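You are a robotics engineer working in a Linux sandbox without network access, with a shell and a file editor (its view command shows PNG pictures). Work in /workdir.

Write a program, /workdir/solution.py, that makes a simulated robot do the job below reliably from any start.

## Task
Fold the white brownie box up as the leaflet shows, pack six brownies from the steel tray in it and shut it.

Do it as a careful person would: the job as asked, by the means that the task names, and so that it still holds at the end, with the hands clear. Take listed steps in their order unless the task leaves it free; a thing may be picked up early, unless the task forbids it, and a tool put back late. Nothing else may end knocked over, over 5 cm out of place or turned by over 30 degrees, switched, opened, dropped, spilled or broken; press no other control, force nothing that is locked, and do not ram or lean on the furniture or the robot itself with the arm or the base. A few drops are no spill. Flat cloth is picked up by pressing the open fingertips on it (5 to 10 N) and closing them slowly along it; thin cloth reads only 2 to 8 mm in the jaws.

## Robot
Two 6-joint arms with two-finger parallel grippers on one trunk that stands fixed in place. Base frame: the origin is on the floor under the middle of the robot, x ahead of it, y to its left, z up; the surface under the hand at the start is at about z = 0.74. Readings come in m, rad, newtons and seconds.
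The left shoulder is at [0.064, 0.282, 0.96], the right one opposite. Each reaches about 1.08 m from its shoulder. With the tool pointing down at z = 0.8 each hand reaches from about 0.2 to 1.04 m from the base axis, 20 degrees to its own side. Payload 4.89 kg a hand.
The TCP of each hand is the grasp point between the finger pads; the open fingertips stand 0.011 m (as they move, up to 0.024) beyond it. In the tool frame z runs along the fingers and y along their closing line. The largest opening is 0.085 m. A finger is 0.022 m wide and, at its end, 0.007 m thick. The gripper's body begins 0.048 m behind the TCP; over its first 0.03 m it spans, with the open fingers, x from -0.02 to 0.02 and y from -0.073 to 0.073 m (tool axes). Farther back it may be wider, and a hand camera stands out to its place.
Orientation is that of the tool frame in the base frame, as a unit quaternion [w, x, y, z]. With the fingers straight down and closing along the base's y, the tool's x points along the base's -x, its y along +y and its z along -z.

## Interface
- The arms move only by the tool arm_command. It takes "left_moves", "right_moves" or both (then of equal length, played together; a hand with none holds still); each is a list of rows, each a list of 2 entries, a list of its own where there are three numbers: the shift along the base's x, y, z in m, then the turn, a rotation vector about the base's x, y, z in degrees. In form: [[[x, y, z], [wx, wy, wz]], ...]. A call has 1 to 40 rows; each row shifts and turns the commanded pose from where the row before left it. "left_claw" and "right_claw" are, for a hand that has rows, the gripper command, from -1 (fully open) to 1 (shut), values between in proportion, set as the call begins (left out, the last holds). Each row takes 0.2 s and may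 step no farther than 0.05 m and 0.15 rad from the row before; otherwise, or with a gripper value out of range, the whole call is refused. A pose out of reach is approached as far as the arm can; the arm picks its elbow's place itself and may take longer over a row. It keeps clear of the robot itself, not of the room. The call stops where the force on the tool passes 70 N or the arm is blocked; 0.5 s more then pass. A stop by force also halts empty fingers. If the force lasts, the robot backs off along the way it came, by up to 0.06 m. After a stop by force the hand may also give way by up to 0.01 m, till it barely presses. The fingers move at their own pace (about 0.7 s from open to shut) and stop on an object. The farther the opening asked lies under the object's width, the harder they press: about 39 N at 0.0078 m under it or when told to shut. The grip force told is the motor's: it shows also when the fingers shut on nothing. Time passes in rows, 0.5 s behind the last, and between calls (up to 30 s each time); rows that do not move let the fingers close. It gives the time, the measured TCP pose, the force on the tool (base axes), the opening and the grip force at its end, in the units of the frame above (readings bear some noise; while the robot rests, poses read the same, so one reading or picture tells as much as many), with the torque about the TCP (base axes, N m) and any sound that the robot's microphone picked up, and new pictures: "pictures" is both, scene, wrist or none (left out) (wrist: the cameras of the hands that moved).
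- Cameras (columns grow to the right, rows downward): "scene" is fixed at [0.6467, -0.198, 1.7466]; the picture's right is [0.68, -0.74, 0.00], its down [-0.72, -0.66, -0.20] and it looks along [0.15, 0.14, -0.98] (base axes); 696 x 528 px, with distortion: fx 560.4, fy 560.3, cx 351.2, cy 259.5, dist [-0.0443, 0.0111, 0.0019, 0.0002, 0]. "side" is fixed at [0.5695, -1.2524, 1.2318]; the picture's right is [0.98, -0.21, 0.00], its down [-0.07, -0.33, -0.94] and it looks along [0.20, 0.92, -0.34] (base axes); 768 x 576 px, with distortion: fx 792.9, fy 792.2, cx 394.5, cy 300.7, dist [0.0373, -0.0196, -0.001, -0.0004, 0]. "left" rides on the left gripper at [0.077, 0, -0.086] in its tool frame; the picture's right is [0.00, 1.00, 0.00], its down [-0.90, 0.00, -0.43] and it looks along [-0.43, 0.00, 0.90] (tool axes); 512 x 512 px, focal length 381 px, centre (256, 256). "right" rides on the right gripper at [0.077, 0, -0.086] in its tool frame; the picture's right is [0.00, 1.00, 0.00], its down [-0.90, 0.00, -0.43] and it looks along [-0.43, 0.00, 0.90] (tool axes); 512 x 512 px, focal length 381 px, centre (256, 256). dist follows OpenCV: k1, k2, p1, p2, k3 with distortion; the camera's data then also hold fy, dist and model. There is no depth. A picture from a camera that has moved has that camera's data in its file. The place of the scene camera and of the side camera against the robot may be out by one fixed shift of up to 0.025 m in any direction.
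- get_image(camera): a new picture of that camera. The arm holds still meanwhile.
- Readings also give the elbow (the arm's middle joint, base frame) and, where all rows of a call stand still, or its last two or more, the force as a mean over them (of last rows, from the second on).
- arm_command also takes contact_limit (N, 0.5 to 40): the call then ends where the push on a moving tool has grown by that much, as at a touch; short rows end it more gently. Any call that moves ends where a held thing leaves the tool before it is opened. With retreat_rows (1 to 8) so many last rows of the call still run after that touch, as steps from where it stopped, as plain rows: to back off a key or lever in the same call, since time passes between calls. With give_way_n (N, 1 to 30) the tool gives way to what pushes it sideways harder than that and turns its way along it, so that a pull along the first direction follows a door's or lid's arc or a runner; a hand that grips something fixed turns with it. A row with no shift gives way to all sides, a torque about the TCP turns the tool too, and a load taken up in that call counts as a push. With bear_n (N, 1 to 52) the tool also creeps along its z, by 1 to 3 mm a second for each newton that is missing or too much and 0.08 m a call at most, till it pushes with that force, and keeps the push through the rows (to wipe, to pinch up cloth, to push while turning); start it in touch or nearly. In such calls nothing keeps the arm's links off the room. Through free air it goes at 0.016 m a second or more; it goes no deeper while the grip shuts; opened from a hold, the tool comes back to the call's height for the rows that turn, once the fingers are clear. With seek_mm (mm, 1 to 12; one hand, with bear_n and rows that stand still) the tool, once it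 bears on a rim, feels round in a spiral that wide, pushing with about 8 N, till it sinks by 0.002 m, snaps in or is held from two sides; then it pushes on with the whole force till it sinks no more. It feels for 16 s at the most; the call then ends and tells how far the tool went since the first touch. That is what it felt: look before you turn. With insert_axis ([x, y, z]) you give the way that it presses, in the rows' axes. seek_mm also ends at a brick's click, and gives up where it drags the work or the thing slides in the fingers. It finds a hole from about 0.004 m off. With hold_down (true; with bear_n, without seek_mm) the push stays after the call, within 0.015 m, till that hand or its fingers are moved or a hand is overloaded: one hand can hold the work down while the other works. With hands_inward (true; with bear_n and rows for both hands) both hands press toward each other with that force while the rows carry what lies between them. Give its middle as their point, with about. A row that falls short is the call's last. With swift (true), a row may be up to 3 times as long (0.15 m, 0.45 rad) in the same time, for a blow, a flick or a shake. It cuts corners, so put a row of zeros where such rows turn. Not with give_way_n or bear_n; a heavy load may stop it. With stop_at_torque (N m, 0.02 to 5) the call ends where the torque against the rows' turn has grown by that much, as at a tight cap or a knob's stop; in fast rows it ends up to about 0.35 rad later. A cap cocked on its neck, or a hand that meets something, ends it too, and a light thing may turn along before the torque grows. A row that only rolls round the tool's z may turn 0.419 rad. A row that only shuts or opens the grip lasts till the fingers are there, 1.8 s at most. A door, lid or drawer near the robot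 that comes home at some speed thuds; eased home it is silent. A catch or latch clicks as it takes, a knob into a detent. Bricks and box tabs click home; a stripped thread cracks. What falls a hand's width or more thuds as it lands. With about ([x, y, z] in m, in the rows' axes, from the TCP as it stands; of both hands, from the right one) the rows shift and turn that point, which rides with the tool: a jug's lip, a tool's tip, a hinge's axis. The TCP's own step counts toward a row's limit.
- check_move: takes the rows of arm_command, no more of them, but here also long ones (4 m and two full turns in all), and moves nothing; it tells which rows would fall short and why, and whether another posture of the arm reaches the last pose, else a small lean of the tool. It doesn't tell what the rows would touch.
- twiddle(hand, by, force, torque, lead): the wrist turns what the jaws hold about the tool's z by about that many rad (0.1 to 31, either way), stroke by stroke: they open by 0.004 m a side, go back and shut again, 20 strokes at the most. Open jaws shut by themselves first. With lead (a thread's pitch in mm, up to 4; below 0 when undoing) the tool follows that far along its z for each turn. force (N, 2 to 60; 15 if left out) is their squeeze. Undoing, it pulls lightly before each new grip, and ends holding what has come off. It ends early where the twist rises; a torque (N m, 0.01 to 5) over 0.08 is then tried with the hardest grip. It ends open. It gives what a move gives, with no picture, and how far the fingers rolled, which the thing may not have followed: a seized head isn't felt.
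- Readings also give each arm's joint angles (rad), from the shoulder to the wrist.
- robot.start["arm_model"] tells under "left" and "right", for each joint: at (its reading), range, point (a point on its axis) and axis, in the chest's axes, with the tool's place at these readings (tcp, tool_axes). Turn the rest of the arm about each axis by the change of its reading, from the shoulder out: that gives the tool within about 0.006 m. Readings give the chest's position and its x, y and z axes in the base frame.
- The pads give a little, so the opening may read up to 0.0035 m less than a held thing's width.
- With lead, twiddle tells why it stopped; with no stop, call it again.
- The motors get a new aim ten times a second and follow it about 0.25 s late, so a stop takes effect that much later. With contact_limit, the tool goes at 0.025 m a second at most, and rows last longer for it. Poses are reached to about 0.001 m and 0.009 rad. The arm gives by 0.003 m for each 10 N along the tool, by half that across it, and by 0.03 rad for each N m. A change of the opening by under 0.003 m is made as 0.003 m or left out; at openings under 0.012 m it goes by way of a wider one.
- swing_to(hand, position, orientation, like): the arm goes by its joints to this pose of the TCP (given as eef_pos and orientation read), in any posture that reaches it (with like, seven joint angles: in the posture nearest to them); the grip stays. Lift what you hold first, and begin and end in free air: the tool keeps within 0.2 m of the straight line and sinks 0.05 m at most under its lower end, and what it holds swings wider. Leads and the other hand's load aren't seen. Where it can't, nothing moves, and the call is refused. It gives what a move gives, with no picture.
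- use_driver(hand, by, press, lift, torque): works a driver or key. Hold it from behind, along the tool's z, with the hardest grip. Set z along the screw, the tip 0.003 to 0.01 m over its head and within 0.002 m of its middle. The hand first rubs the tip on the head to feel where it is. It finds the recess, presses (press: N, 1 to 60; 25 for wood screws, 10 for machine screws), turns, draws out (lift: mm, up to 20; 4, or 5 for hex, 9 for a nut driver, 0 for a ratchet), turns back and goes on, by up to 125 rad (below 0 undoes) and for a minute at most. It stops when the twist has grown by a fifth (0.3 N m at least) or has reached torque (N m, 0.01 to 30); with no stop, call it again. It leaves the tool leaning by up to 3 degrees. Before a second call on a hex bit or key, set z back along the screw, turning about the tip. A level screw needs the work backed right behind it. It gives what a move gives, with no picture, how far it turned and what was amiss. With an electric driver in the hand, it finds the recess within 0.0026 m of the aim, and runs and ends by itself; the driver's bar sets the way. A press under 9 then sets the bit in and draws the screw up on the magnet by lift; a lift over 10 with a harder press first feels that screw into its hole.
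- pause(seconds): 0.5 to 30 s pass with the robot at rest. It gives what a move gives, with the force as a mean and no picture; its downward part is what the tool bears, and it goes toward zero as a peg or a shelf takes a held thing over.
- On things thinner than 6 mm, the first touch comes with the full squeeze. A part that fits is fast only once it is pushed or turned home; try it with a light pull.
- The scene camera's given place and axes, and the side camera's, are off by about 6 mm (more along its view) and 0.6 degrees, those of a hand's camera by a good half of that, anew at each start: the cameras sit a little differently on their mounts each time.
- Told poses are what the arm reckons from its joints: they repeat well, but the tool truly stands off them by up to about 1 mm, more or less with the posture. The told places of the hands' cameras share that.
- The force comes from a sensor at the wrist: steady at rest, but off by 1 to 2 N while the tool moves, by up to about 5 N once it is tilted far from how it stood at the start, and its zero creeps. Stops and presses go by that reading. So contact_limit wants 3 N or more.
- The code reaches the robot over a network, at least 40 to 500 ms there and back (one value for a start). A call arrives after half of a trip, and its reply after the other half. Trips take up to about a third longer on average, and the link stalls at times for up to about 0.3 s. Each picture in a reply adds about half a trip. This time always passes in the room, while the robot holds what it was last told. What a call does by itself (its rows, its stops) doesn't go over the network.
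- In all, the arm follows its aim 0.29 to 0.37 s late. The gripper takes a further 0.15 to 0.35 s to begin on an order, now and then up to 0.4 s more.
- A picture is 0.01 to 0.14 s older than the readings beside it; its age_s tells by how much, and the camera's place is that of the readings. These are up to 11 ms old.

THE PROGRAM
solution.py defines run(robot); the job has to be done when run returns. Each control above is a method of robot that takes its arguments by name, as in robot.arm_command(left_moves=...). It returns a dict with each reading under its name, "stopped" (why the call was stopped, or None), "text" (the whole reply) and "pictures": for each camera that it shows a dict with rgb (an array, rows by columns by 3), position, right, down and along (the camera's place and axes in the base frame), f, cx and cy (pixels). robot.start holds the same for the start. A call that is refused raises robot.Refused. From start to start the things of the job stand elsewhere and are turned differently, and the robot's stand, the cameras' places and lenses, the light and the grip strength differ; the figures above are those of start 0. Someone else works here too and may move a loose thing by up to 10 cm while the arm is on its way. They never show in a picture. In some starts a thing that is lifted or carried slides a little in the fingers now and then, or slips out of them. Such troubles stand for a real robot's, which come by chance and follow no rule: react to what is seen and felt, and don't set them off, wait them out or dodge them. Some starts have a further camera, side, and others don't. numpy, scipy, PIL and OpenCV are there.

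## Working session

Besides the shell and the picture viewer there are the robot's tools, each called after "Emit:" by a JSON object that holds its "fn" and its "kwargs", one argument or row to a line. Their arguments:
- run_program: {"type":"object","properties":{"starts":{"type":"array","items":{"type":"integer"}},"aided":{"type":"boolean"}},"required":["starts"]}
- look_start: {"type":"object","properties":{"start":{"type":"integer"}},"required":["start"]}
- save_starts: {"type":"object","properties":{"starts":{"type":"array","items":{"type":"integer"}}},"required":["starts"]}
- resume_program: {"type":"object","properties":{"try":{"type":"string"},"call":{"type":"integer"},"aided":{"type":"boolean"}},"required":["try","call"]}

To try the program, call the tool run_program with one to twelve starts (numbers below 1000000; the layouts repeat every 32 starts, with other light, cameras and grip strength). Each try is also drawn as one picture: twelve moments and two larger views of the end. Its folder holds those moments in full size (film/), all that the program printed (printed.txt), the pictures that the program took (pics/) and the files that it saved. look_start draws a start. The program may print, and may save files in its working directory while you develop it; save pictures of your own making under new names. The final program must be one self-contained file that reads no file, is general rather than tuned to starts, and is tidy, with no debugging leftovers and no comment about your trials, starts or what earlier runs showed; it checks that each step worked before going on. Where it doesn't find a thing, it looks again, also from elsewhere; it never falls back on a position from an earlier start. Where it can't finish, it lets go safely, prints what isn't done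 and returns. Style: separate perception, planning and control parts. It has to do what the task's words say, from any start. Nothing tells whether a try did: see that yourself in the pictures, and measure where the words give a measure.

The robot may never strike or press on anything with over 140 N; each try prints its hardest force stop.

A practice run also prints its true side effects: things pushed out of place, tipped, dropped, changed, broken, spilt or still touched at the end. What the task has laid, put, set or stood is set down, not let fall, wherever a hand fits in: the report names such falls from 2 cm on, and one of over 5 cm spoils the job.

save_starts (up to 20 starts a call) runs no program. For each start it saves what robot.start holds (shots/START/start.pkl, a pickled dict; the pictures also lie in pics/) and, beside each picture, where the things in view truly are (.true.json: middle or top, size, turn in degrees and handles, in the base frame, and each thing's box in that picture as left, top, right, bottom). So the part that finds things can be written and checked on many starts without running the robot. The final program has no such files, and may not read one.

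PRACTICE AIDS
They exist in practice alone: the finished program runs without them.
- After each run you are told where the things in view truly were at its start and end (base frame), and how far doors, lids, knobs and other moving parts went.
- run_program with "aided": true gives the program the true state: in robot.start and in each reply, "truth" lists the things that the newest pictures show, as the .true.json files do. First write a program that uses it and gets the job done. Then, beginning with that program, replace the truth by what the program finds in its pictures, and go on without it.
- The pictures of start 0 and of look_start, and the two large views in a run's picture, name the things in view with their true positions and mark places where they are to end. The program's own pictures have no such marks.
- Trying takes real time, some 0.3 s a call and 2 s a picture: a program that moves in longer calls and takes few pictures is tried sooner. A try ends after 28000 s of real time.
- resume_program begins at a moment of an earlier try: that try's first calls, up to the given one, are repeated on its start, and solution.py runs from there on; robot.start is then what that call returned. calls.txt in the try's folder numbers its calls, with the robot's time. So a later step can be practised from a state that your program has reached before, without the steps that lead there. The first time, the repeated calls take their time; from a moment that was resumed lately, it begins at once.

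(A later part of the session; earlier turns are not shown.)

```bash
cd /workdir && ls && ls runs | tail -5 && wc -l src/*.py tools/*.py && cat src/a_model.py
```

```text
pics
runs
shots
solution.py
src
start0
tools
view
028_start19
029_start19
030_start19
031_start19
032_start19
  221 src/a_model.py
  262 src/b_see.py
  160 src/c_plan.py
  106 src/d_control.py
  289 src/e_job.py
   56 src/lib0.py
   10 src/x.py
   89 src/z_dev.py
   14 tools/all.py
   14 tools/build.py
   15 tools/cam.py
   16 tools/crop.py
   25 tools/ed.py
   14 tools/mont.py
   11 tools/show.py
   12 tools/t_brownie.py
   22 tools/t_find.py
   18 tools/table.py
 1354 total
"""Fold a brownie box from its flat blank, pack six brownies in it and shut it.

The file has five parts: the models of box and robot, perception, planning, control, and the job.
Lengths are in metres and angles in degrees.

Box frame: the origin is on the table under the middle of the box's floor, v points to the front
wall, z up, and u = v x z to the far side wall (the near one faces the robot).
"""
import re
from collections import namedtuple
from itertools import product

import cv2
import numpy as np
from scipy.optimize import least_squares
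from scipy.spatial.transform import Rotation

# ======================================================================================
# Models
# ======================================================================================

U, V, Z = np.eye(3)
HANDS = ("left", "right")


class Failure(Exception):
    """A step of the job could not be done."""


def vec(*values):
    return np.array(values, float)


def unit(vector):
    return vector / np.linalg.norm(vector, axis=-1, keepdims=True)


def sin(angle):
    return np.sin(np.radians(angle))


def cos(angle):
    return np.cos(np.radians(angle))


def tan(angle):
    return np.tan(np.radians(angle))


def wrap(angle, period=360.0):
    return (angle + period / 2) % period - period / 2


def turn(axis, angle):
    return cv2.Rodrigues(np.radians(angle) * np.asarray(axis, float))[0]


class Pose:
    """A rigid placement; pose @ other maps another pose, or points, out of its frame."""

    def __init__(self, p=(0, 0, 0), R=np.eye(3)):
        self.p, self.R = np.array(p, float), np.array(R, float)

    @classmethod
    def flat(cls, x, y, z, yaw):
        return cls((x, y, z), turn(Z, yaw))

    @classmethod
    def about(cls, point, axis, angle):
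        R = turn(axis, angle)
        return cls(point - R @ point, R)

    def __matmul__(self, other):
        if isinstance(other, Pose):
            return Pose(self.R @ other.p + self.p, self.R @ other.R)
        return np.asarray(other) @ self.R.T + self.p

    def inverse(self):
        return Pose(-self.R.T @ self.p, self.R.T)

    def shifted(self, by):
        return Pose(self.p + by, self.R)

    @property
    def yaw(self):
        return np.degrees(np.arctan2(self.R[1, 0], self.R[0, 0]))


TABLE_HEIGHT = 0.74      # nominal; the hands feel for the true one
CARD = 0.0028            # thickness of the board
SIDE_U = 0.0865          # crease of a side wall
SIDE_HEIGHT = 0.0522
EAR_V = 0.0883           # crease of an ear
WALL_V = 0.0917          # creases of the front wall and the back wall
WALL_HEIGHT = 0.053
WALL_TOP = 0.0068        # strip between the front wall and the inner wall
INNER_HEIGHT = 0.0502
LID_LENGTH = 0.173
WING_U = 0.082           # crease of a lid wing
FLAP_HEIGHT = 0.0427
BROWNIE = vec(0.036, 0.036, 0.019)
BROWNIE_COUNT = 6
TRAY = vec(0.22, 0.13)
TRAY_FLOOR = 0.004
SIGN = {"near": -1, "far": 1}

# An outline runs round the panel in the flat blank; "cut" tells which of its edges are free.
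Panel = namedtuple("Panel", "parent pivot axis outline cut")


def make_panels():
    def panel(parent, pivot, outward, outline, creases=(0,)):
        cut = [k not in creases for k in range(len(outline))]
        return Panel(parent, vec(*pivot, CARD / 2), np.cross(outward, Z), np.array(outline), cut)

    def strip(half, v0, v1, end_half=None):
        end_half = end_half or half
        return [(-half, v0), (half, v0), (end_half, v1), (-end_half, v1)]

    top = WALL_V + WALL_HEIGHT
    inner, end, tip = top + WALL_TOP, top + WALL_TOP + INNER_HEIGHT, top + LID_LENGTH
    tab = [(0.0805, end), (0.065, end), (0.062, end + 0.003), (0.033, end + 0.003), (0.030, end)]
    panels = {
        "floor": panel(None, (0, 0), V, strip(SIDE_U, -WALL_V, WALL_V), range(4)),
        "front wall": panel("floor", (0, WALL_V), V, strip(0.0875, WALL_V, top), (0, 2)),
        "wall top": panel("front wall", (0, top), V, strip(0.083, top, inner), (0, 2)),
        "inner wall": panel("wall top", (0, inner), V, [(-0.083, inner), (0.083, inner)]
                            + tab + [(-u, v) for u, v in tab[::-1]]),
        "back wall": panel("floor", (0, -WALL_V), -V, strip(SIDE_U, -WALL_V, -top), (0, 2)),
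        "lid": panel("back wall", (0, -top), -V, strip(WING_U, -top, -tip), range(4)),
        "flap": panel("lid", (0, -tip), -V, strip(0.077, -tip, -tip - FLAP_HEIGHT, 0.0655)),
    }
    rim = SIDE_U + SIDE_HEIGHT
    side = [(SIDE_U, -EAR_V), (SIDE_U, EAR_V), (rim, EAR_V), (rim, -EAR_V)]
    ear = [(0.0888, EAR_V), (0.137, EAR_V), (0.137, 0.127), (0.127, 0.147), (0.0888, 0.147)]
    wing = [(WING_U, -0.3085), (WING_U, -0.150), (0.090, -0.1515), (0.099, -0.157),
            (0.106, -0.164), (0.117, -0.180), (0.1265, -0.199), (0.1265, -0.292)]
    for name, s in SIGN.items():
        panels[f"{name} side"] = panel("floor", (s * SIDE_U, 0), s * U, side * vec(s, 1), (0, 1, 3))
        panels[f"{name} wing"] = panel("lid", (s * WING_U, 0), s * U, wing * vec(s, 1))
        for place, e in (("front", 1), ("back", -1)):
            panels[f"{name} {place} ear"] = panel(f"{name} side", (0, e * EAR_V), e * V,
                                                  ear * vec(s, e))
    return panels


PANELS = make_panels()


def panel_poses(folds):
    """For each panel, the pose that takes it from the flat blank to the folded box."""
    poses = {None: Pose()}
    for name, panel in PANELS.items():
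        poses[name] = poses[panel.parent] @ Pose.about(panel.pivot, panel.axis, folds.get(name, 0))
    return poses


def carried_by(name):
    """The panel and all that hang on it."""
    names = [name]
    for other, panel in PANELS.items():
        if panel.parent in names:
            names.append(other)
    return names


MAX_OPENING = 0.085
FINGER_HALF_WIDTH = 0.011
FINGER_END = 0.007       # thickness of a finger at its end
FINGER_BACK = 0.013      # and from 6 mm behind its end on
CAMERA = Pose((0.077, 0, -0.086), [[0, -0.903, -0.43], [1, 0, 0], [0, -0.43, 0.903]])
WRIST_HULLS = [list(product((-0.06, 0.05), (-0.06, 0.06), (-0.07, -0.35))),
               list(product((0.04, 0.105), (-0.03, 0.03), (-0.075, -0.14)))]


def tip_length(opening):
    """How far the fingertips stand beyond the TCP; the fingers swing on links."""
    return np.sqrt(0.057 ** 2 - (opening / 2 - 0.006) ** 2) - 0.0328


def finger_points(opening):
    """Points along the edges of both fingers, in the tool frame."""
    heights = np.arange(0, 0.0481, 0.001)
    backs = np.interp(heights, [0.005, 0.007, 0.038, 0.048],
                      [FINGER_END, FINGER_BACK, FINGER_BACK, 0.031])
    return np.array([(x, s * (opening / 2 + y), tip_length(opening) - h)
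                     for h, back in zip(heights, backs) for y in (0, back)
                     for x in (-FINGER_HALF_WIDTH, FINGER_HALF_WIDTH) for s in (-1, 1)])


def finger_hulls(opening):
    """Corner points of bodies that enclose the fingers, in the tool frame."""
    tip, inner = tip_length(opening), opening / 2 - 0.004
    parts = (((tip + 0.005, inner, inner + 0.021), (tip - 0.04, inner, inner + 0.021)),
             ((tip - 0.036, inner, inner + 0.04), (-0.075, 0, 0.075)))
    return [[(x, s * y, z) for z, *ys in part for y in ys for x in (-0.02, 0.018)]
            for part in parts for s in (-1, 1)]


class Arm:
    """The link lengths of one arm, to tell what it reaches."""

    def __init__(self, start, hand):
        model = start["arm_model"][hand]
        points, across = np.array(model["point"]), np.array(model["axis"][1])
        in_plane = points - np.outer(points @ across, across)
        self.shoulder = points[0] + start["chest position"]
        self.length = sum(np.linalg.norm(in_plane[b] - in_plane[a]) for a, b in ((1, 3), (3, 4)))
        self.offset = (points[5] - points[0]) @ across
        self.link = abs((points[6] - points[5]) @ model["axis"][5])
        self.tool = abs((model["tcp"] - points[5]) @ model["axis"][6])

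    def spare(self, pose):
        """How much farther the arm could stretch when its TCP is at this pose."""
        wrist = pose.p - self.tool * pose.R[:, 2] - self.shoulder
        pan = np.arctan2(wrist[1], wrist[0]) - np.arcsin(self.offset / np.hypot(*wrist[:2]))
        across = vec(-np.sin(pan), np.cos(pan), 0)
        joint = wrist - self.offset * across - self.link * unit(np.cross(pose.R[:, 2], across))
        return self.length - np.linalg.norm(joint)
```

```bash
cd /workdir && cat src/b_see.py
```

```text
# ======================================================================================
# Perception
# ======================================================================================

class View:
    """A picture of a hand camera. The mount (a shift and a turn) corrects its told place."""

    def __init__(self, picture, hand, mount, bodies):
        self.hand, self.rgb, self.f = hand, np.asarray(picture["rgb"]), picture["f"]
        self.centre = vec(picture["cx"], picture["cy"]) - 0.5
        self.told = Pose(picture["position"],
                         np.column_stack([picture[k] for k in ("right", "down", "along")]))
        self.set_mount(mount)
        smooth = cv2.GaussianBlur(self.rgb.astype(np.float32), (0, 0), 0.6)
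        self.log = np.log(smooth + 12)
        # Card, wood and the brown cut edges differ most in blue.
        self.blue = np.ascontiguousarray(self.log[..., 2])
        self.clear = np.ones(self.rgb.shape[:2], np.float32)
        for corners in bodies:
            self.hide(corners)

    def set_mount(self, mount):
        self.pose = self.told @ Pose(mount[:3], turn(mount[3:], 1))

    def hide(self, corners):
        """Leaves out the part of the picture that a body with these corners covers."""
        if ((corners - self.pose.p) @ self.pose.R[:, 2]).max() > 0.01:
            cv2.fillConvexPoly(self.clear, cv2.convexHull(self.project(corners).astype(np.int32)), 0)

    def project(self, points):
        local = (points - self.pose.p) @ self.pose.R
        return self.f * local[..., :2] / np.maximum(local[..., 2:], 0.01) + self.centre

    def on_level(self, pixels, z):
        """Where the rays through these pixels meet the level z."""
        flat = (np.asarray(pixels, float) - self.centre) / self.f
        rays = np.concatenate([flat, np.ones_like(flat[..., :1])], -1) @ self.pose.R.T
        return self.pose.p + rays * (z - self.pose.p[2]) / rays[..., 2:]

    def sample(self, image, pixels):
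        """The image's values at these pixels; nan outside the picture or on the fingers."""
        if not pixels.size:
            return np.zeros(pixels.shape[:-1])
        grid = pixels.reshape(-1, pixels.shape[-2], 2).astype(np.float32)
        values = cv2.remap(image, grid, None, cv2.INTER_LINEAR)
        values[cv2.remap(self.clear, grid, None, cv2.INTER_LINEAR) < 0.99] = np.nan
        return values.reshape(pixels.shape[:-1])


def inside_outline(points, outline):
    a, b = outline, np.roll(outline, -1, 0)
    x, y = points[:, :1], points[:, 1:2]
    spans = (a[:, 1] > y) != (b[:, 1] > y)
    crossing = a[:, 0] + (y - a[:, 1]) * (b[:, 0] - a[:, 0]) / (b[:, 1] - a[:, 1] + 1e-12)
    return (spans & (x < crossing)).sum(1) % 2 == 1


def rim_of(panel, spacing=0.005):
    """Points round a flat panel, the outward direction at each, and whether the edge is cut."""
    points, outward, cut = [], [], []
    for a, b, is_cut in zip(panel.outline, np.roll(panel.outline, -1, 0), panel.cut):
        count = int(np.linalg.norm(b - a) / spacing)
        normal = np.cross(unit(vec(*(b - a), 0)), Z)
        if inside_outline(((a + b) / 2 + 0.0005 * normal[:2])[None], panel.outline)[0]:
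            normal = -normal
        points += [vec(*(a + (b - a) * (k + 0.5) / count), CARD / 2) for k in range(count)]
        outward += [normal] * count
        cut += [is_cut] * count
    return np.array(points), np.array(outward), np.array(cut)


RIMS = {name: rim_of(panel) for name, panel in PANELS.items()}


def first_card(eye, targets, poses):
    """How far from the eye the line to each target first meets a panel (inf where it doesn't)."""
    nearest = np.full(len(targets), np.inf)
    rays = unit(targets - eye)
    for name, panel in PANELS.items():
        origin, along = poses[name].inverse() @ eye, rays @ poses[name].R
        distance = (CARD / 2 - origin[2]) / (along[:, 2] + 1e-12)
        hit = inside_outline(origin + along * distance[:, None], panel.outline) & (distance > 0)
        nearest[hit] = np.minimum(nearest, distance)[hit]
    return nearest


def visible_edges(folds, eye, names=PANELS):
    """Where white card gives way to a cut edge or to the room: points, and directions across."""
    poses = panel_poses(folds)
    parts = []
    for name in names:
        (points, outward, cut), pose = RIMS[name], poses[name]
        points, outward, normal = pose @ points, outward @ pose.R.T, pose.R[:, 2]
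        rays = unit(points - eye)
        away = np.outer(np.sign(rays @ normal), normal)
        dark = cut & ((rays * outward).sum(1) < -0.3)
        across = unit(np.cross(rays, np.cross(outward, normal)))
        across *= np.sign((across * (outward + away * dark[:, None])).sum(1, keepdims=True))
        parts.append((points - away * CARD / 2, across, dark))
        parts.append(((points + away * CARD / 2)[dark], -across[dark], dark[dark]))
    points, across, dark = (np.concatenate(column) for column in zip(*parts))
    in_sight = first_card(eye, points, poses) > np.linalg.norm(points - eye, axis=1) - 0.004
    card_before, card_beyond = (np.isfinite(first_card(eye, points + by * across, poses))
                                for by in (-0.002, 0.004))
    keep = in_sight & card_before & (dark | ~card_beyond)
    return points[keep], across[keep]


def edge_contrast(view, points, across, reach=1.5):
    """How much darker the picture gets across each edge point, from -1 to 1 (nan: unseen)."""
    pixels = view.project(points)
    normals = unit(view.project(points + 0.001 * across) - pixels)
    drop = (view.sample(view.blue, pixels - reach * normals)
            - view.sample(view.blue, pixels + reach * normals))
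    return np.clip(drop / 0.25, -1, 1)


def box_match(view, box, folds, names):
    """The share of the box's expected edges that the picture shows."""
    points, across = visible_edges(folds, box.inverse() @ view.pose.p, names)
    contrast = edge_contrast(view, box @ points, across @ box.R.T, 2.0)
    seen = contrast[np.isfinite(contrast)]
    return np.sum(seen > 0.4) / max(len(seen), 50)


def search_box(view, box, folds, names, span, yaw_span, step):
    """The placement within the spans round a guess that fits the picture best."""
    points, across = visible_edges(folds, box.inverse() @ view.pose.p, names)
    pick = np.linspace(0, len(points) - 1, 110).astype(int)
    pairs = np.stack([points[pick] - step * across[pick], points[pick] + step * across[pick]])
    blur = 0.4 * step * view.f / np.linalg.norm(view.pose.p - box.p)
    image = cv2.GaussianBlur(view.blue, (0, 0), blur)
    ticks = np.arange(-span, span + 1e-6, step)
    shifts = np.array([(x, y, 0) for x in ticks for y in ticks if np.hypot(x, y) <= span + 1e-6])
    best = (-np.inf, box)
    for yaw in np.linspace(-yaw_span, yaw_span, 2 * int(yaw_span / (330 * step)) + 3):
        turned = Pose.flat(*box.p, box.yaw + yaw)
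        inner, outer = (view.sample(image, view.project(side + shifts[:, None]))
                        for side in turned @ pairs)
        score = np.nansum(np.clip(inner - outer, -0.3, 0.3), 1)
        if score.max() > best[0]:
            best = (score.max(), turned.shifted(shifts[score.argmax()]))
    return best[1]


def locate_edges(view, image, points, across, reach, least=0.04):
    """Matches edge points with the steepest fall in the image nearby: points, pixels, normals."""
    pixels = view.project(points)
    normals = unit(view.project(points + 0.001 * across) - pixels)
    offsets = np.arange(-reach - 1, reach + 1.01, 0.25)
    profile = view.sample(image, pixels[:, None] + offsets[:, None] * normals[:, None])
    whole = np.isfinite(profile).all(1)
    fall = np.nan_to_num(profile[:, :-4] - profile[:, 4:])
    offsets = offsets[2:-2]
    peak = (fall * (1 - 0.3 * (offsets / reach) ** 2)).argmax(1)
    height = fall[np.arange(len(peak)), peak]
    weight = np.maximum(fall - height[:, None] / 2, 0) * (abs(offsets - offsets[peak, None]) < 1.6)
    found = (weight @ offsets) / (weight.sum(1) + 1e-9)
    keep = whole & (height > least) & (abs(found) < reach)
    return points[keep], (pixels + found[:, None] * normals)[keep], normals[keep]


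def fit_box(views, box, folds, names=PANELS, mounts=None, reaches=(6, 3, 2)):
    """Refines the box's place on its edges. Given mounts (by hand) are refined too, in place."""
    hands = sorted({view.hand for view in views}) if mounts else []
    usual = np.tile([0.003] * 3 + [0.3] * 3, len(hands))
    state = np.concatenate([box.p[:2], [box.yaw]] + [mounts[hand] for hand in hands])
    table = box.p[2]

    def apply(values):
        for k, hand in enumerate(hands):
            mounts[hand] = values[3 + 6 * k:9 + 6 * k].copy()
        for view in views if hands else ():
            view.set_mount(mounts[view.hand])
        return Pose.flat(values[0], values[1], table, values[2])

    def misfit(values, matches):
        placed = apply(values)
        errors = [((view.project(placed @ points) - pixels) * normals).sum(1)
                  for view, points, pixels, normals in matches]
        return np.concatenate(errors + [0.6 * values[3:] / usual])

    for reach in reaches:
        matches = []
        for view in views:
            points, across = visible_edges(folds, box.inverse() @ view.pose.p, names)
            image = np.exp(view.blue - np.percentile(view.blue[::4, ::4], 90))
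            points, pixels, normals = locate_edges(view, image, box @ points, across @ box.R.T, reach)
            matches.append((view, box.inverse() @ points, pixels, normals))
        if sum(len(match[1]) for match in matches) < 20:
            break
        state = least_squares(misfit, state, args=(matches,), loss="cauchy", f_scale=reach / 3,
                              x_scale=np.r_[0.003, 0.003, 1, usual], max_nfev=15).x
        box = apply(state)
    return box


def measure_fold(views, box, folds, name, low, high, names):
    """The angle of one crease that fits the pictures best, and the share of edges that agree."""
    def agreement(angle):
        values = []
        for view in views:
            points, across = visible_edges({**folds, name: angle}, box.inverse() @ view.pose.p, names)
            values.append(edge_contrast(view, box @ points, across @ box.R.T))
        values = np.concatenate(values)
        return np.nansum(values) / (np.isfinite(values).sum() + 6)

    coarse = max(np.arange(low, high + 0.1, 2.5), key=agreement)
    score, angle = max((agreement(a), a) for a in coarse + np.arange(-1.6, 1.7, 0.8))
    return angle, score


def find_table_edge(view, box):
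    """The x of the table's near edge, where the wood's colour ends; None if it isn't seen."""
    xs = np.arange(0.45, view.pose.p[0], 0.001)
    ys = box.p[1] + np.arange(-0.35, 0.2, 0.004)
    grid = np.stack(np.broadcast_arrays(xs[:, None], ys, box.p[2]), -1)
    warmth = view.sample(view.log[..., 0] - view.log[..., 2], view.project(grid))
    for shift in (-0.008, 0.008):
        local = box.inverse() @ (grid.reshape(-1, 3) + shift * U)
        for panel in PANELS.values():
            warmth[inside_outline(local, panel.outline).reshape(warmth.shape)] = np.nan
    rise = warmth[4:] - warmth[:-4]
    score = np.nansum(np.minimum(rise, 0.6), 1) / np.maximum(np.isfinite(rise).sum(1), 25)
    return xs[score.argmax() + 2] if score.max() > 0.12 else None


def cocoa_map(view, grid):
    """For each point of a grid, how much the picture has a brownie's hue there, from 0 to 1."""
    # In this mix of the colours steel, card and wood look alike, lit or in shadow.
    hue = view.log @ np.float32([2, -2.75, 0.75])
    hue = view.sample(hue, view.project(grid))
    return np.clip((hue - np.nanmedian(hue) - 0.08) / 0.16, 0, 1)


def square_pattern(yaw, step):
    """A brownie's top as 1 in a frame of -1, both scaled by their areas."""
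    ticks = np.arange(-round(0.033 / step), round(0.033 / step) + 1) * step
    x, y = ticks[:, None], ticks
    out = np.maximum(abs(x * cos(yaw) + y * sin(yaw)), abs(y * cos(yaw) - x * sin(yaw))) - BROWNIE[0] / 2
    top, whole = (np.clip(0.5 - (out - margin) / step, 0, 1) for margin in (0, 0.006))
    return np.float32(top / top.sum() - (whole - top) / (whole - top).sum())


def find_brownies(view, level, centre, span=0.2):
    """The places of the brownies that lie in full view on this level, round a centre."""
    step, yaws = 0.001, np.arange(-45, 45, 3)
    ticks = np.arange(-span, span, step)
    grid = np.stack(np.broadcast_arrays(centre[0] + ticks[:, None], centre[1] + ticks, level), -1)
    cocoa = cocoa_map(view, grid + BROWNIE[2] * Z)
    scores = np.array([cv2.filter2D(np.nan_to_num(cocoa), -1, square_pattern(yaw, step))
                       for yaw in yaws])
    best, found = scores.max(0), []
    while best.max() > 0.55:
        i, j = np.unravel_index(best.argmax(), best.shape)
        distance = np.linalg.norm(grid - grid[i, j], axis=-1)
        if np.isfinite(cocoa[distance < 0.024]).mean() > 0.95:
            found.append(Pose.flat(*grid[i, j], yaws[scores[:, i, j].argmax()]))
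        best[distance < 0.028] = 0
    return found
```

```bash
cd /workdir && cat src/c_plan.py src/d_control.py
```

```text
# ======================================================================================
# Planning: poses and paths of the hands, in the box frame unless told otherwise
# ======================================================================================

DOWN = np.diag([-1.0, 1.0, -1.0])
EDGE_U = -0.045          # where the table ends under the blank while it is folded
STRADDLE = 0.056         # opening of the fingers round the front wall
FORK = 0.0055           # and round a single panel, which they turn without squeezing
EAR_SWEEP = 0.065        # and round a side wall and its ear,
EAR_PINCH = 0.018        # which they then fold nearly together
DRAG_SLIP = 1.14         # fingertips slide a little on card that they drag


def axes(spin=0, lean=0, toward=90):
    """Tool axes: fingers down and closing along v, spun about z, the wrist leaned to a bearing."""
    return turn((-sin(toward), cos(toward), 0), lean) @ turn(Z, spin) @ DOWN


def hand_at(tip, R, opening=0):
    """The TCP pose that has the middle between the fingertips at this point."""
    return Pose(tip - tip_length(opening) * R[:, 2], R)


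def lowest(tool, opening=0):
    return (tool @ finger_points(opening))[:, 2].min()


def standing(u, v, z, R, opening=0):
    """The pose whose lowest fingertip corner is on the level z."""
    tool = hand_at(vec(u, v, z), R, opening)
    return tool.shifted((z - lowest(tool, opening)) * Z)


def drawn_back(tool, by):
    return tool.shifted(-by * tool.R[:, 2])


def viewpoint(target, distance, R):
    """The pose from which the hand's camera sees the target, clear of the fingers."""
    return Pose(target - R @ (CAMERA.p + distance * vec(-sin(15), 0, cos(15))), R)


def against(name, folds, spot, R, by=(0, 0, 0), floor=0.003, opening=0):
    """The pose in which the fingers touch a panel's outside at about this spot of it.

    "by" is the part of the fingers that does so, in the tool's axes from the tip.
    """
    panel = panel_poses(folds)[name]
    tool = hand_at(panel @ vec(*spot, 0) - R @ by, R, opening)
    points = finger_points(opening)
    points = panel.inverse() @ tool @ points[points[:, 1] * by[1] >= 0]
    depth = points[inside_outline(points, PANELS[name].outline), 2].max()
    tool = tool.shifted(-depth * panel.R[:, 2])
    return drawn_back(tool, max(0, floor - lowest(tool, opening)) / -R[2, 2])


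def steps(start, end, step=10):
    return np.linspace(start, end, int(np.ceil(abs(end - start) / step)) + 1)


def tray_corners(brownies):
    """The corners of the tray under two rows of three brownies, in the base frame."""
    places = np.array([brownie.p[:2] for brownie in brownies])
    directions = np.linalg.svd(places - places.mean(0))[2]
    return places.mean(0) + (TRAY / 2 * [(1, 1), (1, -1), (-1, -1), (-1, 1)]) @ directions


def work_place(box, table_edge, tray):
    """Where the blank is folded: square to the table, clear of the tray, partly over the edge."""
    return Pose.flat(table_edge - EDGE_U, tray[:, 1].min() - 0.24, box.p[2], 0)


def squaring_push(yaw):
    """A push on the flat blank's near edge that turns it back by this angle: path and effect."""
    # Pushed at one end, it swings about a point beyond its middle.
    u, v, centre = (-0.082, 0.174, -0.21) if yaw > 0 else (-0.1265, -0.26, 0.11)
    touch = standing(u - FINGER_HALF_WIDTH, v, 0.0012, axes())
    swings = [Pose.about(centre * V, Z, -angle) for angle in steps(0, yaw, 5)]
    return [touch.shifted(-0.008 * U)] + [swing @ touch for swing in swings], swings[-1]


def side_arc(side, start, end, lean):
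    """Folds a side wall; while it is low, the fingers lean outward as a ramp under its rim."""
    s, name = SIGN[side], f"{side} side"
    return [against(name, {name: angle}, (s * (SIDE_U + np.interp(angle, [90, 140], [SIDE_HEIGHT, 0.044])), -0.045),
                    axes(0, np.interp(angle, [35, 90], [lean, 0]), 90 - 90 * s),
                    (s * FINGER_HALF_WIDTH, 0, np.interp(angle, [90, 140], [-0.018, 0])),
                    floor=0.003 if side == "far" else -1).shifted(np.interp(angle, [125, 150], [0, -0.006]) * Z)
            for angle in steps(start, end)]


def ear_sweep(name, folds):
    """One open finger folds an ear in, and the other comes to stand outside the side wall."""
    side, place, _ = name.split()
    s, e, R = SIGN[side], 1 if place == "front" else -1, axes(90)
    spot, finger = (s * (SIDE_U + 0.026), e * (EAR_V + 0.034)), (0, s * (EAR_SWEEP / 2 + 0.005), 0)
    path = [against(name, {f"{side} side": np.interp(angle, [0, 50], [folds[f"{side} side"], 86]), name: angle},
                    spot, R, finger, opening=EAR_SWEEP) for angle in steps(-80, 110, 15)]
    pinch = standing(s * (SIDE_U + CARD / 2 - EAR_PINCH / 2), e * (EAR_V - 0.024), 0.021, R, EAR_PINCH)
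    return path + [pinch]


def front_wall_arc(edge_u, lean):
    """From under the inner wall's overhanging corner till the front wall stands."""
    end = WALL_V + WALL_HEIGHT + WALL_TOP + INNER_HEIGHT
    return [against("inner wall", {"front wall": angle},
                    (np.interp(angle, [20, 90], [edge_u - 0.026, -0.02]), end),
                    axes(0, np.interp(angle, [20, 80], [42, lean])), (0, -FINGER_BACK, -0.018), -1)
            for angle in steps(-5, 90, 9)]


def rolled(over):
    top = np.interp(over, [0, 130, 180], [0, 95, 90])
    return {"front wall": 90, "wall top": top, "inner wall": over - top}


def roll_over(over, opening=None):
    """One fingertip on the inner wall when it is so far over, the other outside the front wall."""
    R = axes(0, np.interp(over, [85, 130], [30, 0]))
    tip = panel_poses(rolled(over))["inner wall"] @ vec(-0.01, WALL_V + WALL_HEIGHT + WALL_TOP + 0.036, 0)
    opening = opening or (WALL_V + CARD / 2 - tip[1]) / R[1, 1]
    return hand_at(tip + opening / 2 * R[:, 1], R, opening), opening


def back_wall_arc(start, end):
    """The fingers carry the lid up by the corner of its near wing, which is off the table."""
    return [against("near wing", {"back wall": min(angle, 90), "lid": max(angle - 90, 0)},
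                    (-0.096, np.interp(angle, [30, 70], [-0.305, -0.285])), axes(0, 42, -90),
                    (0, FINGER_BACK, np.interp(angle, [30, 70], [-0.02, 0])), -1)
            for angle in steps(start, end, 8)]


def astride(name, folds, tip, opening):
    """The fingers on both sides of the lid or of one of its panels, come from the lid's free end."""
    return panel_poses(folds)[name] @ hand_at(vec(*tip), np.column_stack([-U, Z, V]), opening)


def wing_twist(side, folds, start, end):
    s, name = SIGN[side], f"{side} wing"
    return [astride(name, {**folds, name: angle}, (s * (WING_U + 0.032), -0.274, CARD / 2), FORK)
            for angle in steps(start, end)]


def wing_cradle(side, wall, angle):
    """The edges of the fingers on the outsides of lid and wing, at this angle: pose and opening."""
    s, radius = SIGN[side], 0.035
    opening = 2 * radius * cos(angle / 2) + CARD * sin(angle / 2)
    depth = radius * sin(angle / 2) - CARD / 2 * cos(angle / 2) - FINGER_HALF_WIDTH
    midway = {"back wall": wall, f"{side} wing": 90 + angle / 2}
    pose = astride(f"{side} wing", midway, (s * (WING_U + depth), -0.28, CARD / 2), opening)
    return pose @ Pose(R=turn(Z, 180)), opening


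def flap_twist(folds, start, end):
    """The lid is lowered as its flap is bent, which keeps the hand from leaning far over."""
    tip = (0, -WALL_V - WALL_HEIGHT - LID_LENGTH - 0.018, CARD / 2)
    return [astride("flap", {**folds, "flap": angle, "back wall": np.interp(angle, [40, 130], [folds["back wall"], 15])},
                    tip, FORK) for angle in steps(start, end)]


# ======================================================================================
# Control
# ======================================================================================

ROW_TIME = 0.2
FAST, STEADY, SLOW = 0.22, 0.09, 0.04      # speeds in m/s
STILL = [[0, 0, 0], [0, 0, 0]]


def row_between(a, b):
    return [(b.p - a.p).tolist(), Rotation.from_matrix(b.R @ a.R.T).as_rotvec(degrees=True).tolist()]


def subdivide(paths, speed):
    """The poses of the hands after each row, when they pass their waypoints together."""
    stations = []
    for k in range(1, max(map(len, paths.values()))):
        legs = {}
        for hand, path in paths.items():
            start, goal = (path[min(i, len(path) - 1)] for i in (k - 1, k))
            legs[hand] = (start, *np.array(row_between(start, goal)))
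        count = 1 + int(max(max(np.linalg.norm(shift) / (speed * ROW_TIME), np.linalg.norm(spin) / 8.4)
                            for _, shift, spin in legs.values()))
        stations += [{hand: Pose(start.p + part * shift, turn(spin, part) @ start.R)
                      for hand, (start, shift, spin) in legs.items()}
                     for part in np.arange(1, count + 1) / count]
    return stations


class Rig:
    """Moves the hands through poses in the base frame and takes their pictures."""

    def __init__(self, robot):
        self.robot, self.reading = robot, robot.start
        self.arms = {hand: Arm(robot.start, hand) for hand in HANDS}
        self.mounts = {hand: np.zeros(6) for hand in HANDS}
        self.aim = {hand: self.pose(hand) for hand in HANDS}

    def pose(self, hand):
        w, x, y, z = self.reading[f"{hand}_orientation"]
        return Pose(self.reading[f"{hand}_eef_pos"], Rotation.from_quat([x, y, z, w]).as_matrix())

    def force(self, hand):
        return np.array(self.reading[f"{hand}_wrist_force"])

    def opening(self, hand):
        return self.reading[f"{hand}_grip_width"]

    def reaches(self, hand, poses):
        return all(self.arms[hand].spare(pose) > 0.012 for pose in poses)

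    def view(self, hand, reply):
        bodies = [self.pose(owner) @ hull for owner in HANDS
                  for hull in finger_hulls(self.opening(owner)) + WRIST_HULLS * (owner != hand)]
        return View(reply["pictures"][hand], hand, self.mounts[hand], bodies)

    def look(self, hand):
        return self.view(hand, self.robot.get_image(camera=hand))

    def command(self, rows, openings, **options):
        """One call of the arms; gives why it stopped early, or None."""
        for hand in rows:
            options[f"{hand}_moves"] = rows[hand]
            if hand in openings:
                options[f"{hand}_claw"] = float(np.clip(1 - 2 * openings[hand] / MAX_OPENING, -1, 1))
        self.reading = self.robot.arm_command(**options)
        stopped = self.reading["stopped"]
        for hand in HANDS:
            # A hand that bears on something stands off its aim; a free one is at it.
            if stopped or np.linalg.norm(self.force(hand)) < 3 or ("bear_n" in options and hand in rows):
                self.aim[hand] = self.pose(hand)
        return stopped

    def move(self, paths, speed=FAST, openings=(), **options):
        """Takes the hands through their lists of poses together; True if a touch ended it."""
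        stations = subdivide({hand: [self.aim[hand]] + paths[hand] for hand in paths}, speed)
        while stations:
            batch, stations = stations[:40], stations[40:]
            rows = {hand: [row_between(a[hand], b[hand]) for a, b in zip([self.aim] + batch, batch)]
                    for hand in paths}
            self.aim.update(batch[-1])
            stopped = self.command(rows, openings, **options)
            if stopped and "left the tool" in stopped:
                # Card that the fingers only touched counts as held; going on is what is meant.
                done = int(re.search(r"stopped in row (\d+)", self.reading["text"]).group(1))
                stations = batch[done - 1:] + stations
            elif stopped and "contact_limit" in options:
                return True
            elif stopped:
                raise Failure(f"an arm was stopped: {stopped}")
            rest = {hand: [self.aim[hand]] + [station[hand] for station in stations[:1]] for hand in paths}
            stations = subdivide(rest, 1.1 * speed) + stations[1:]
        return False

    def grip(self, hand, opening):
        self.command({hand: [STILL]}, {hand: opening})

    def press_down(self, hand, force):
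        """Bears straight down with this force, and keeps it up till the hand is moved again."""
        for _ in range(5):
            self.command({hand: [STILL] * 5}, {}, bear_n=force, hold_down=True, insert_axis=[0, 0, -1])
            if self.force(hand)[2] > 0.85 * force:
                return
        raise Failure(f"the {hand} hand found nothing to press on")
```

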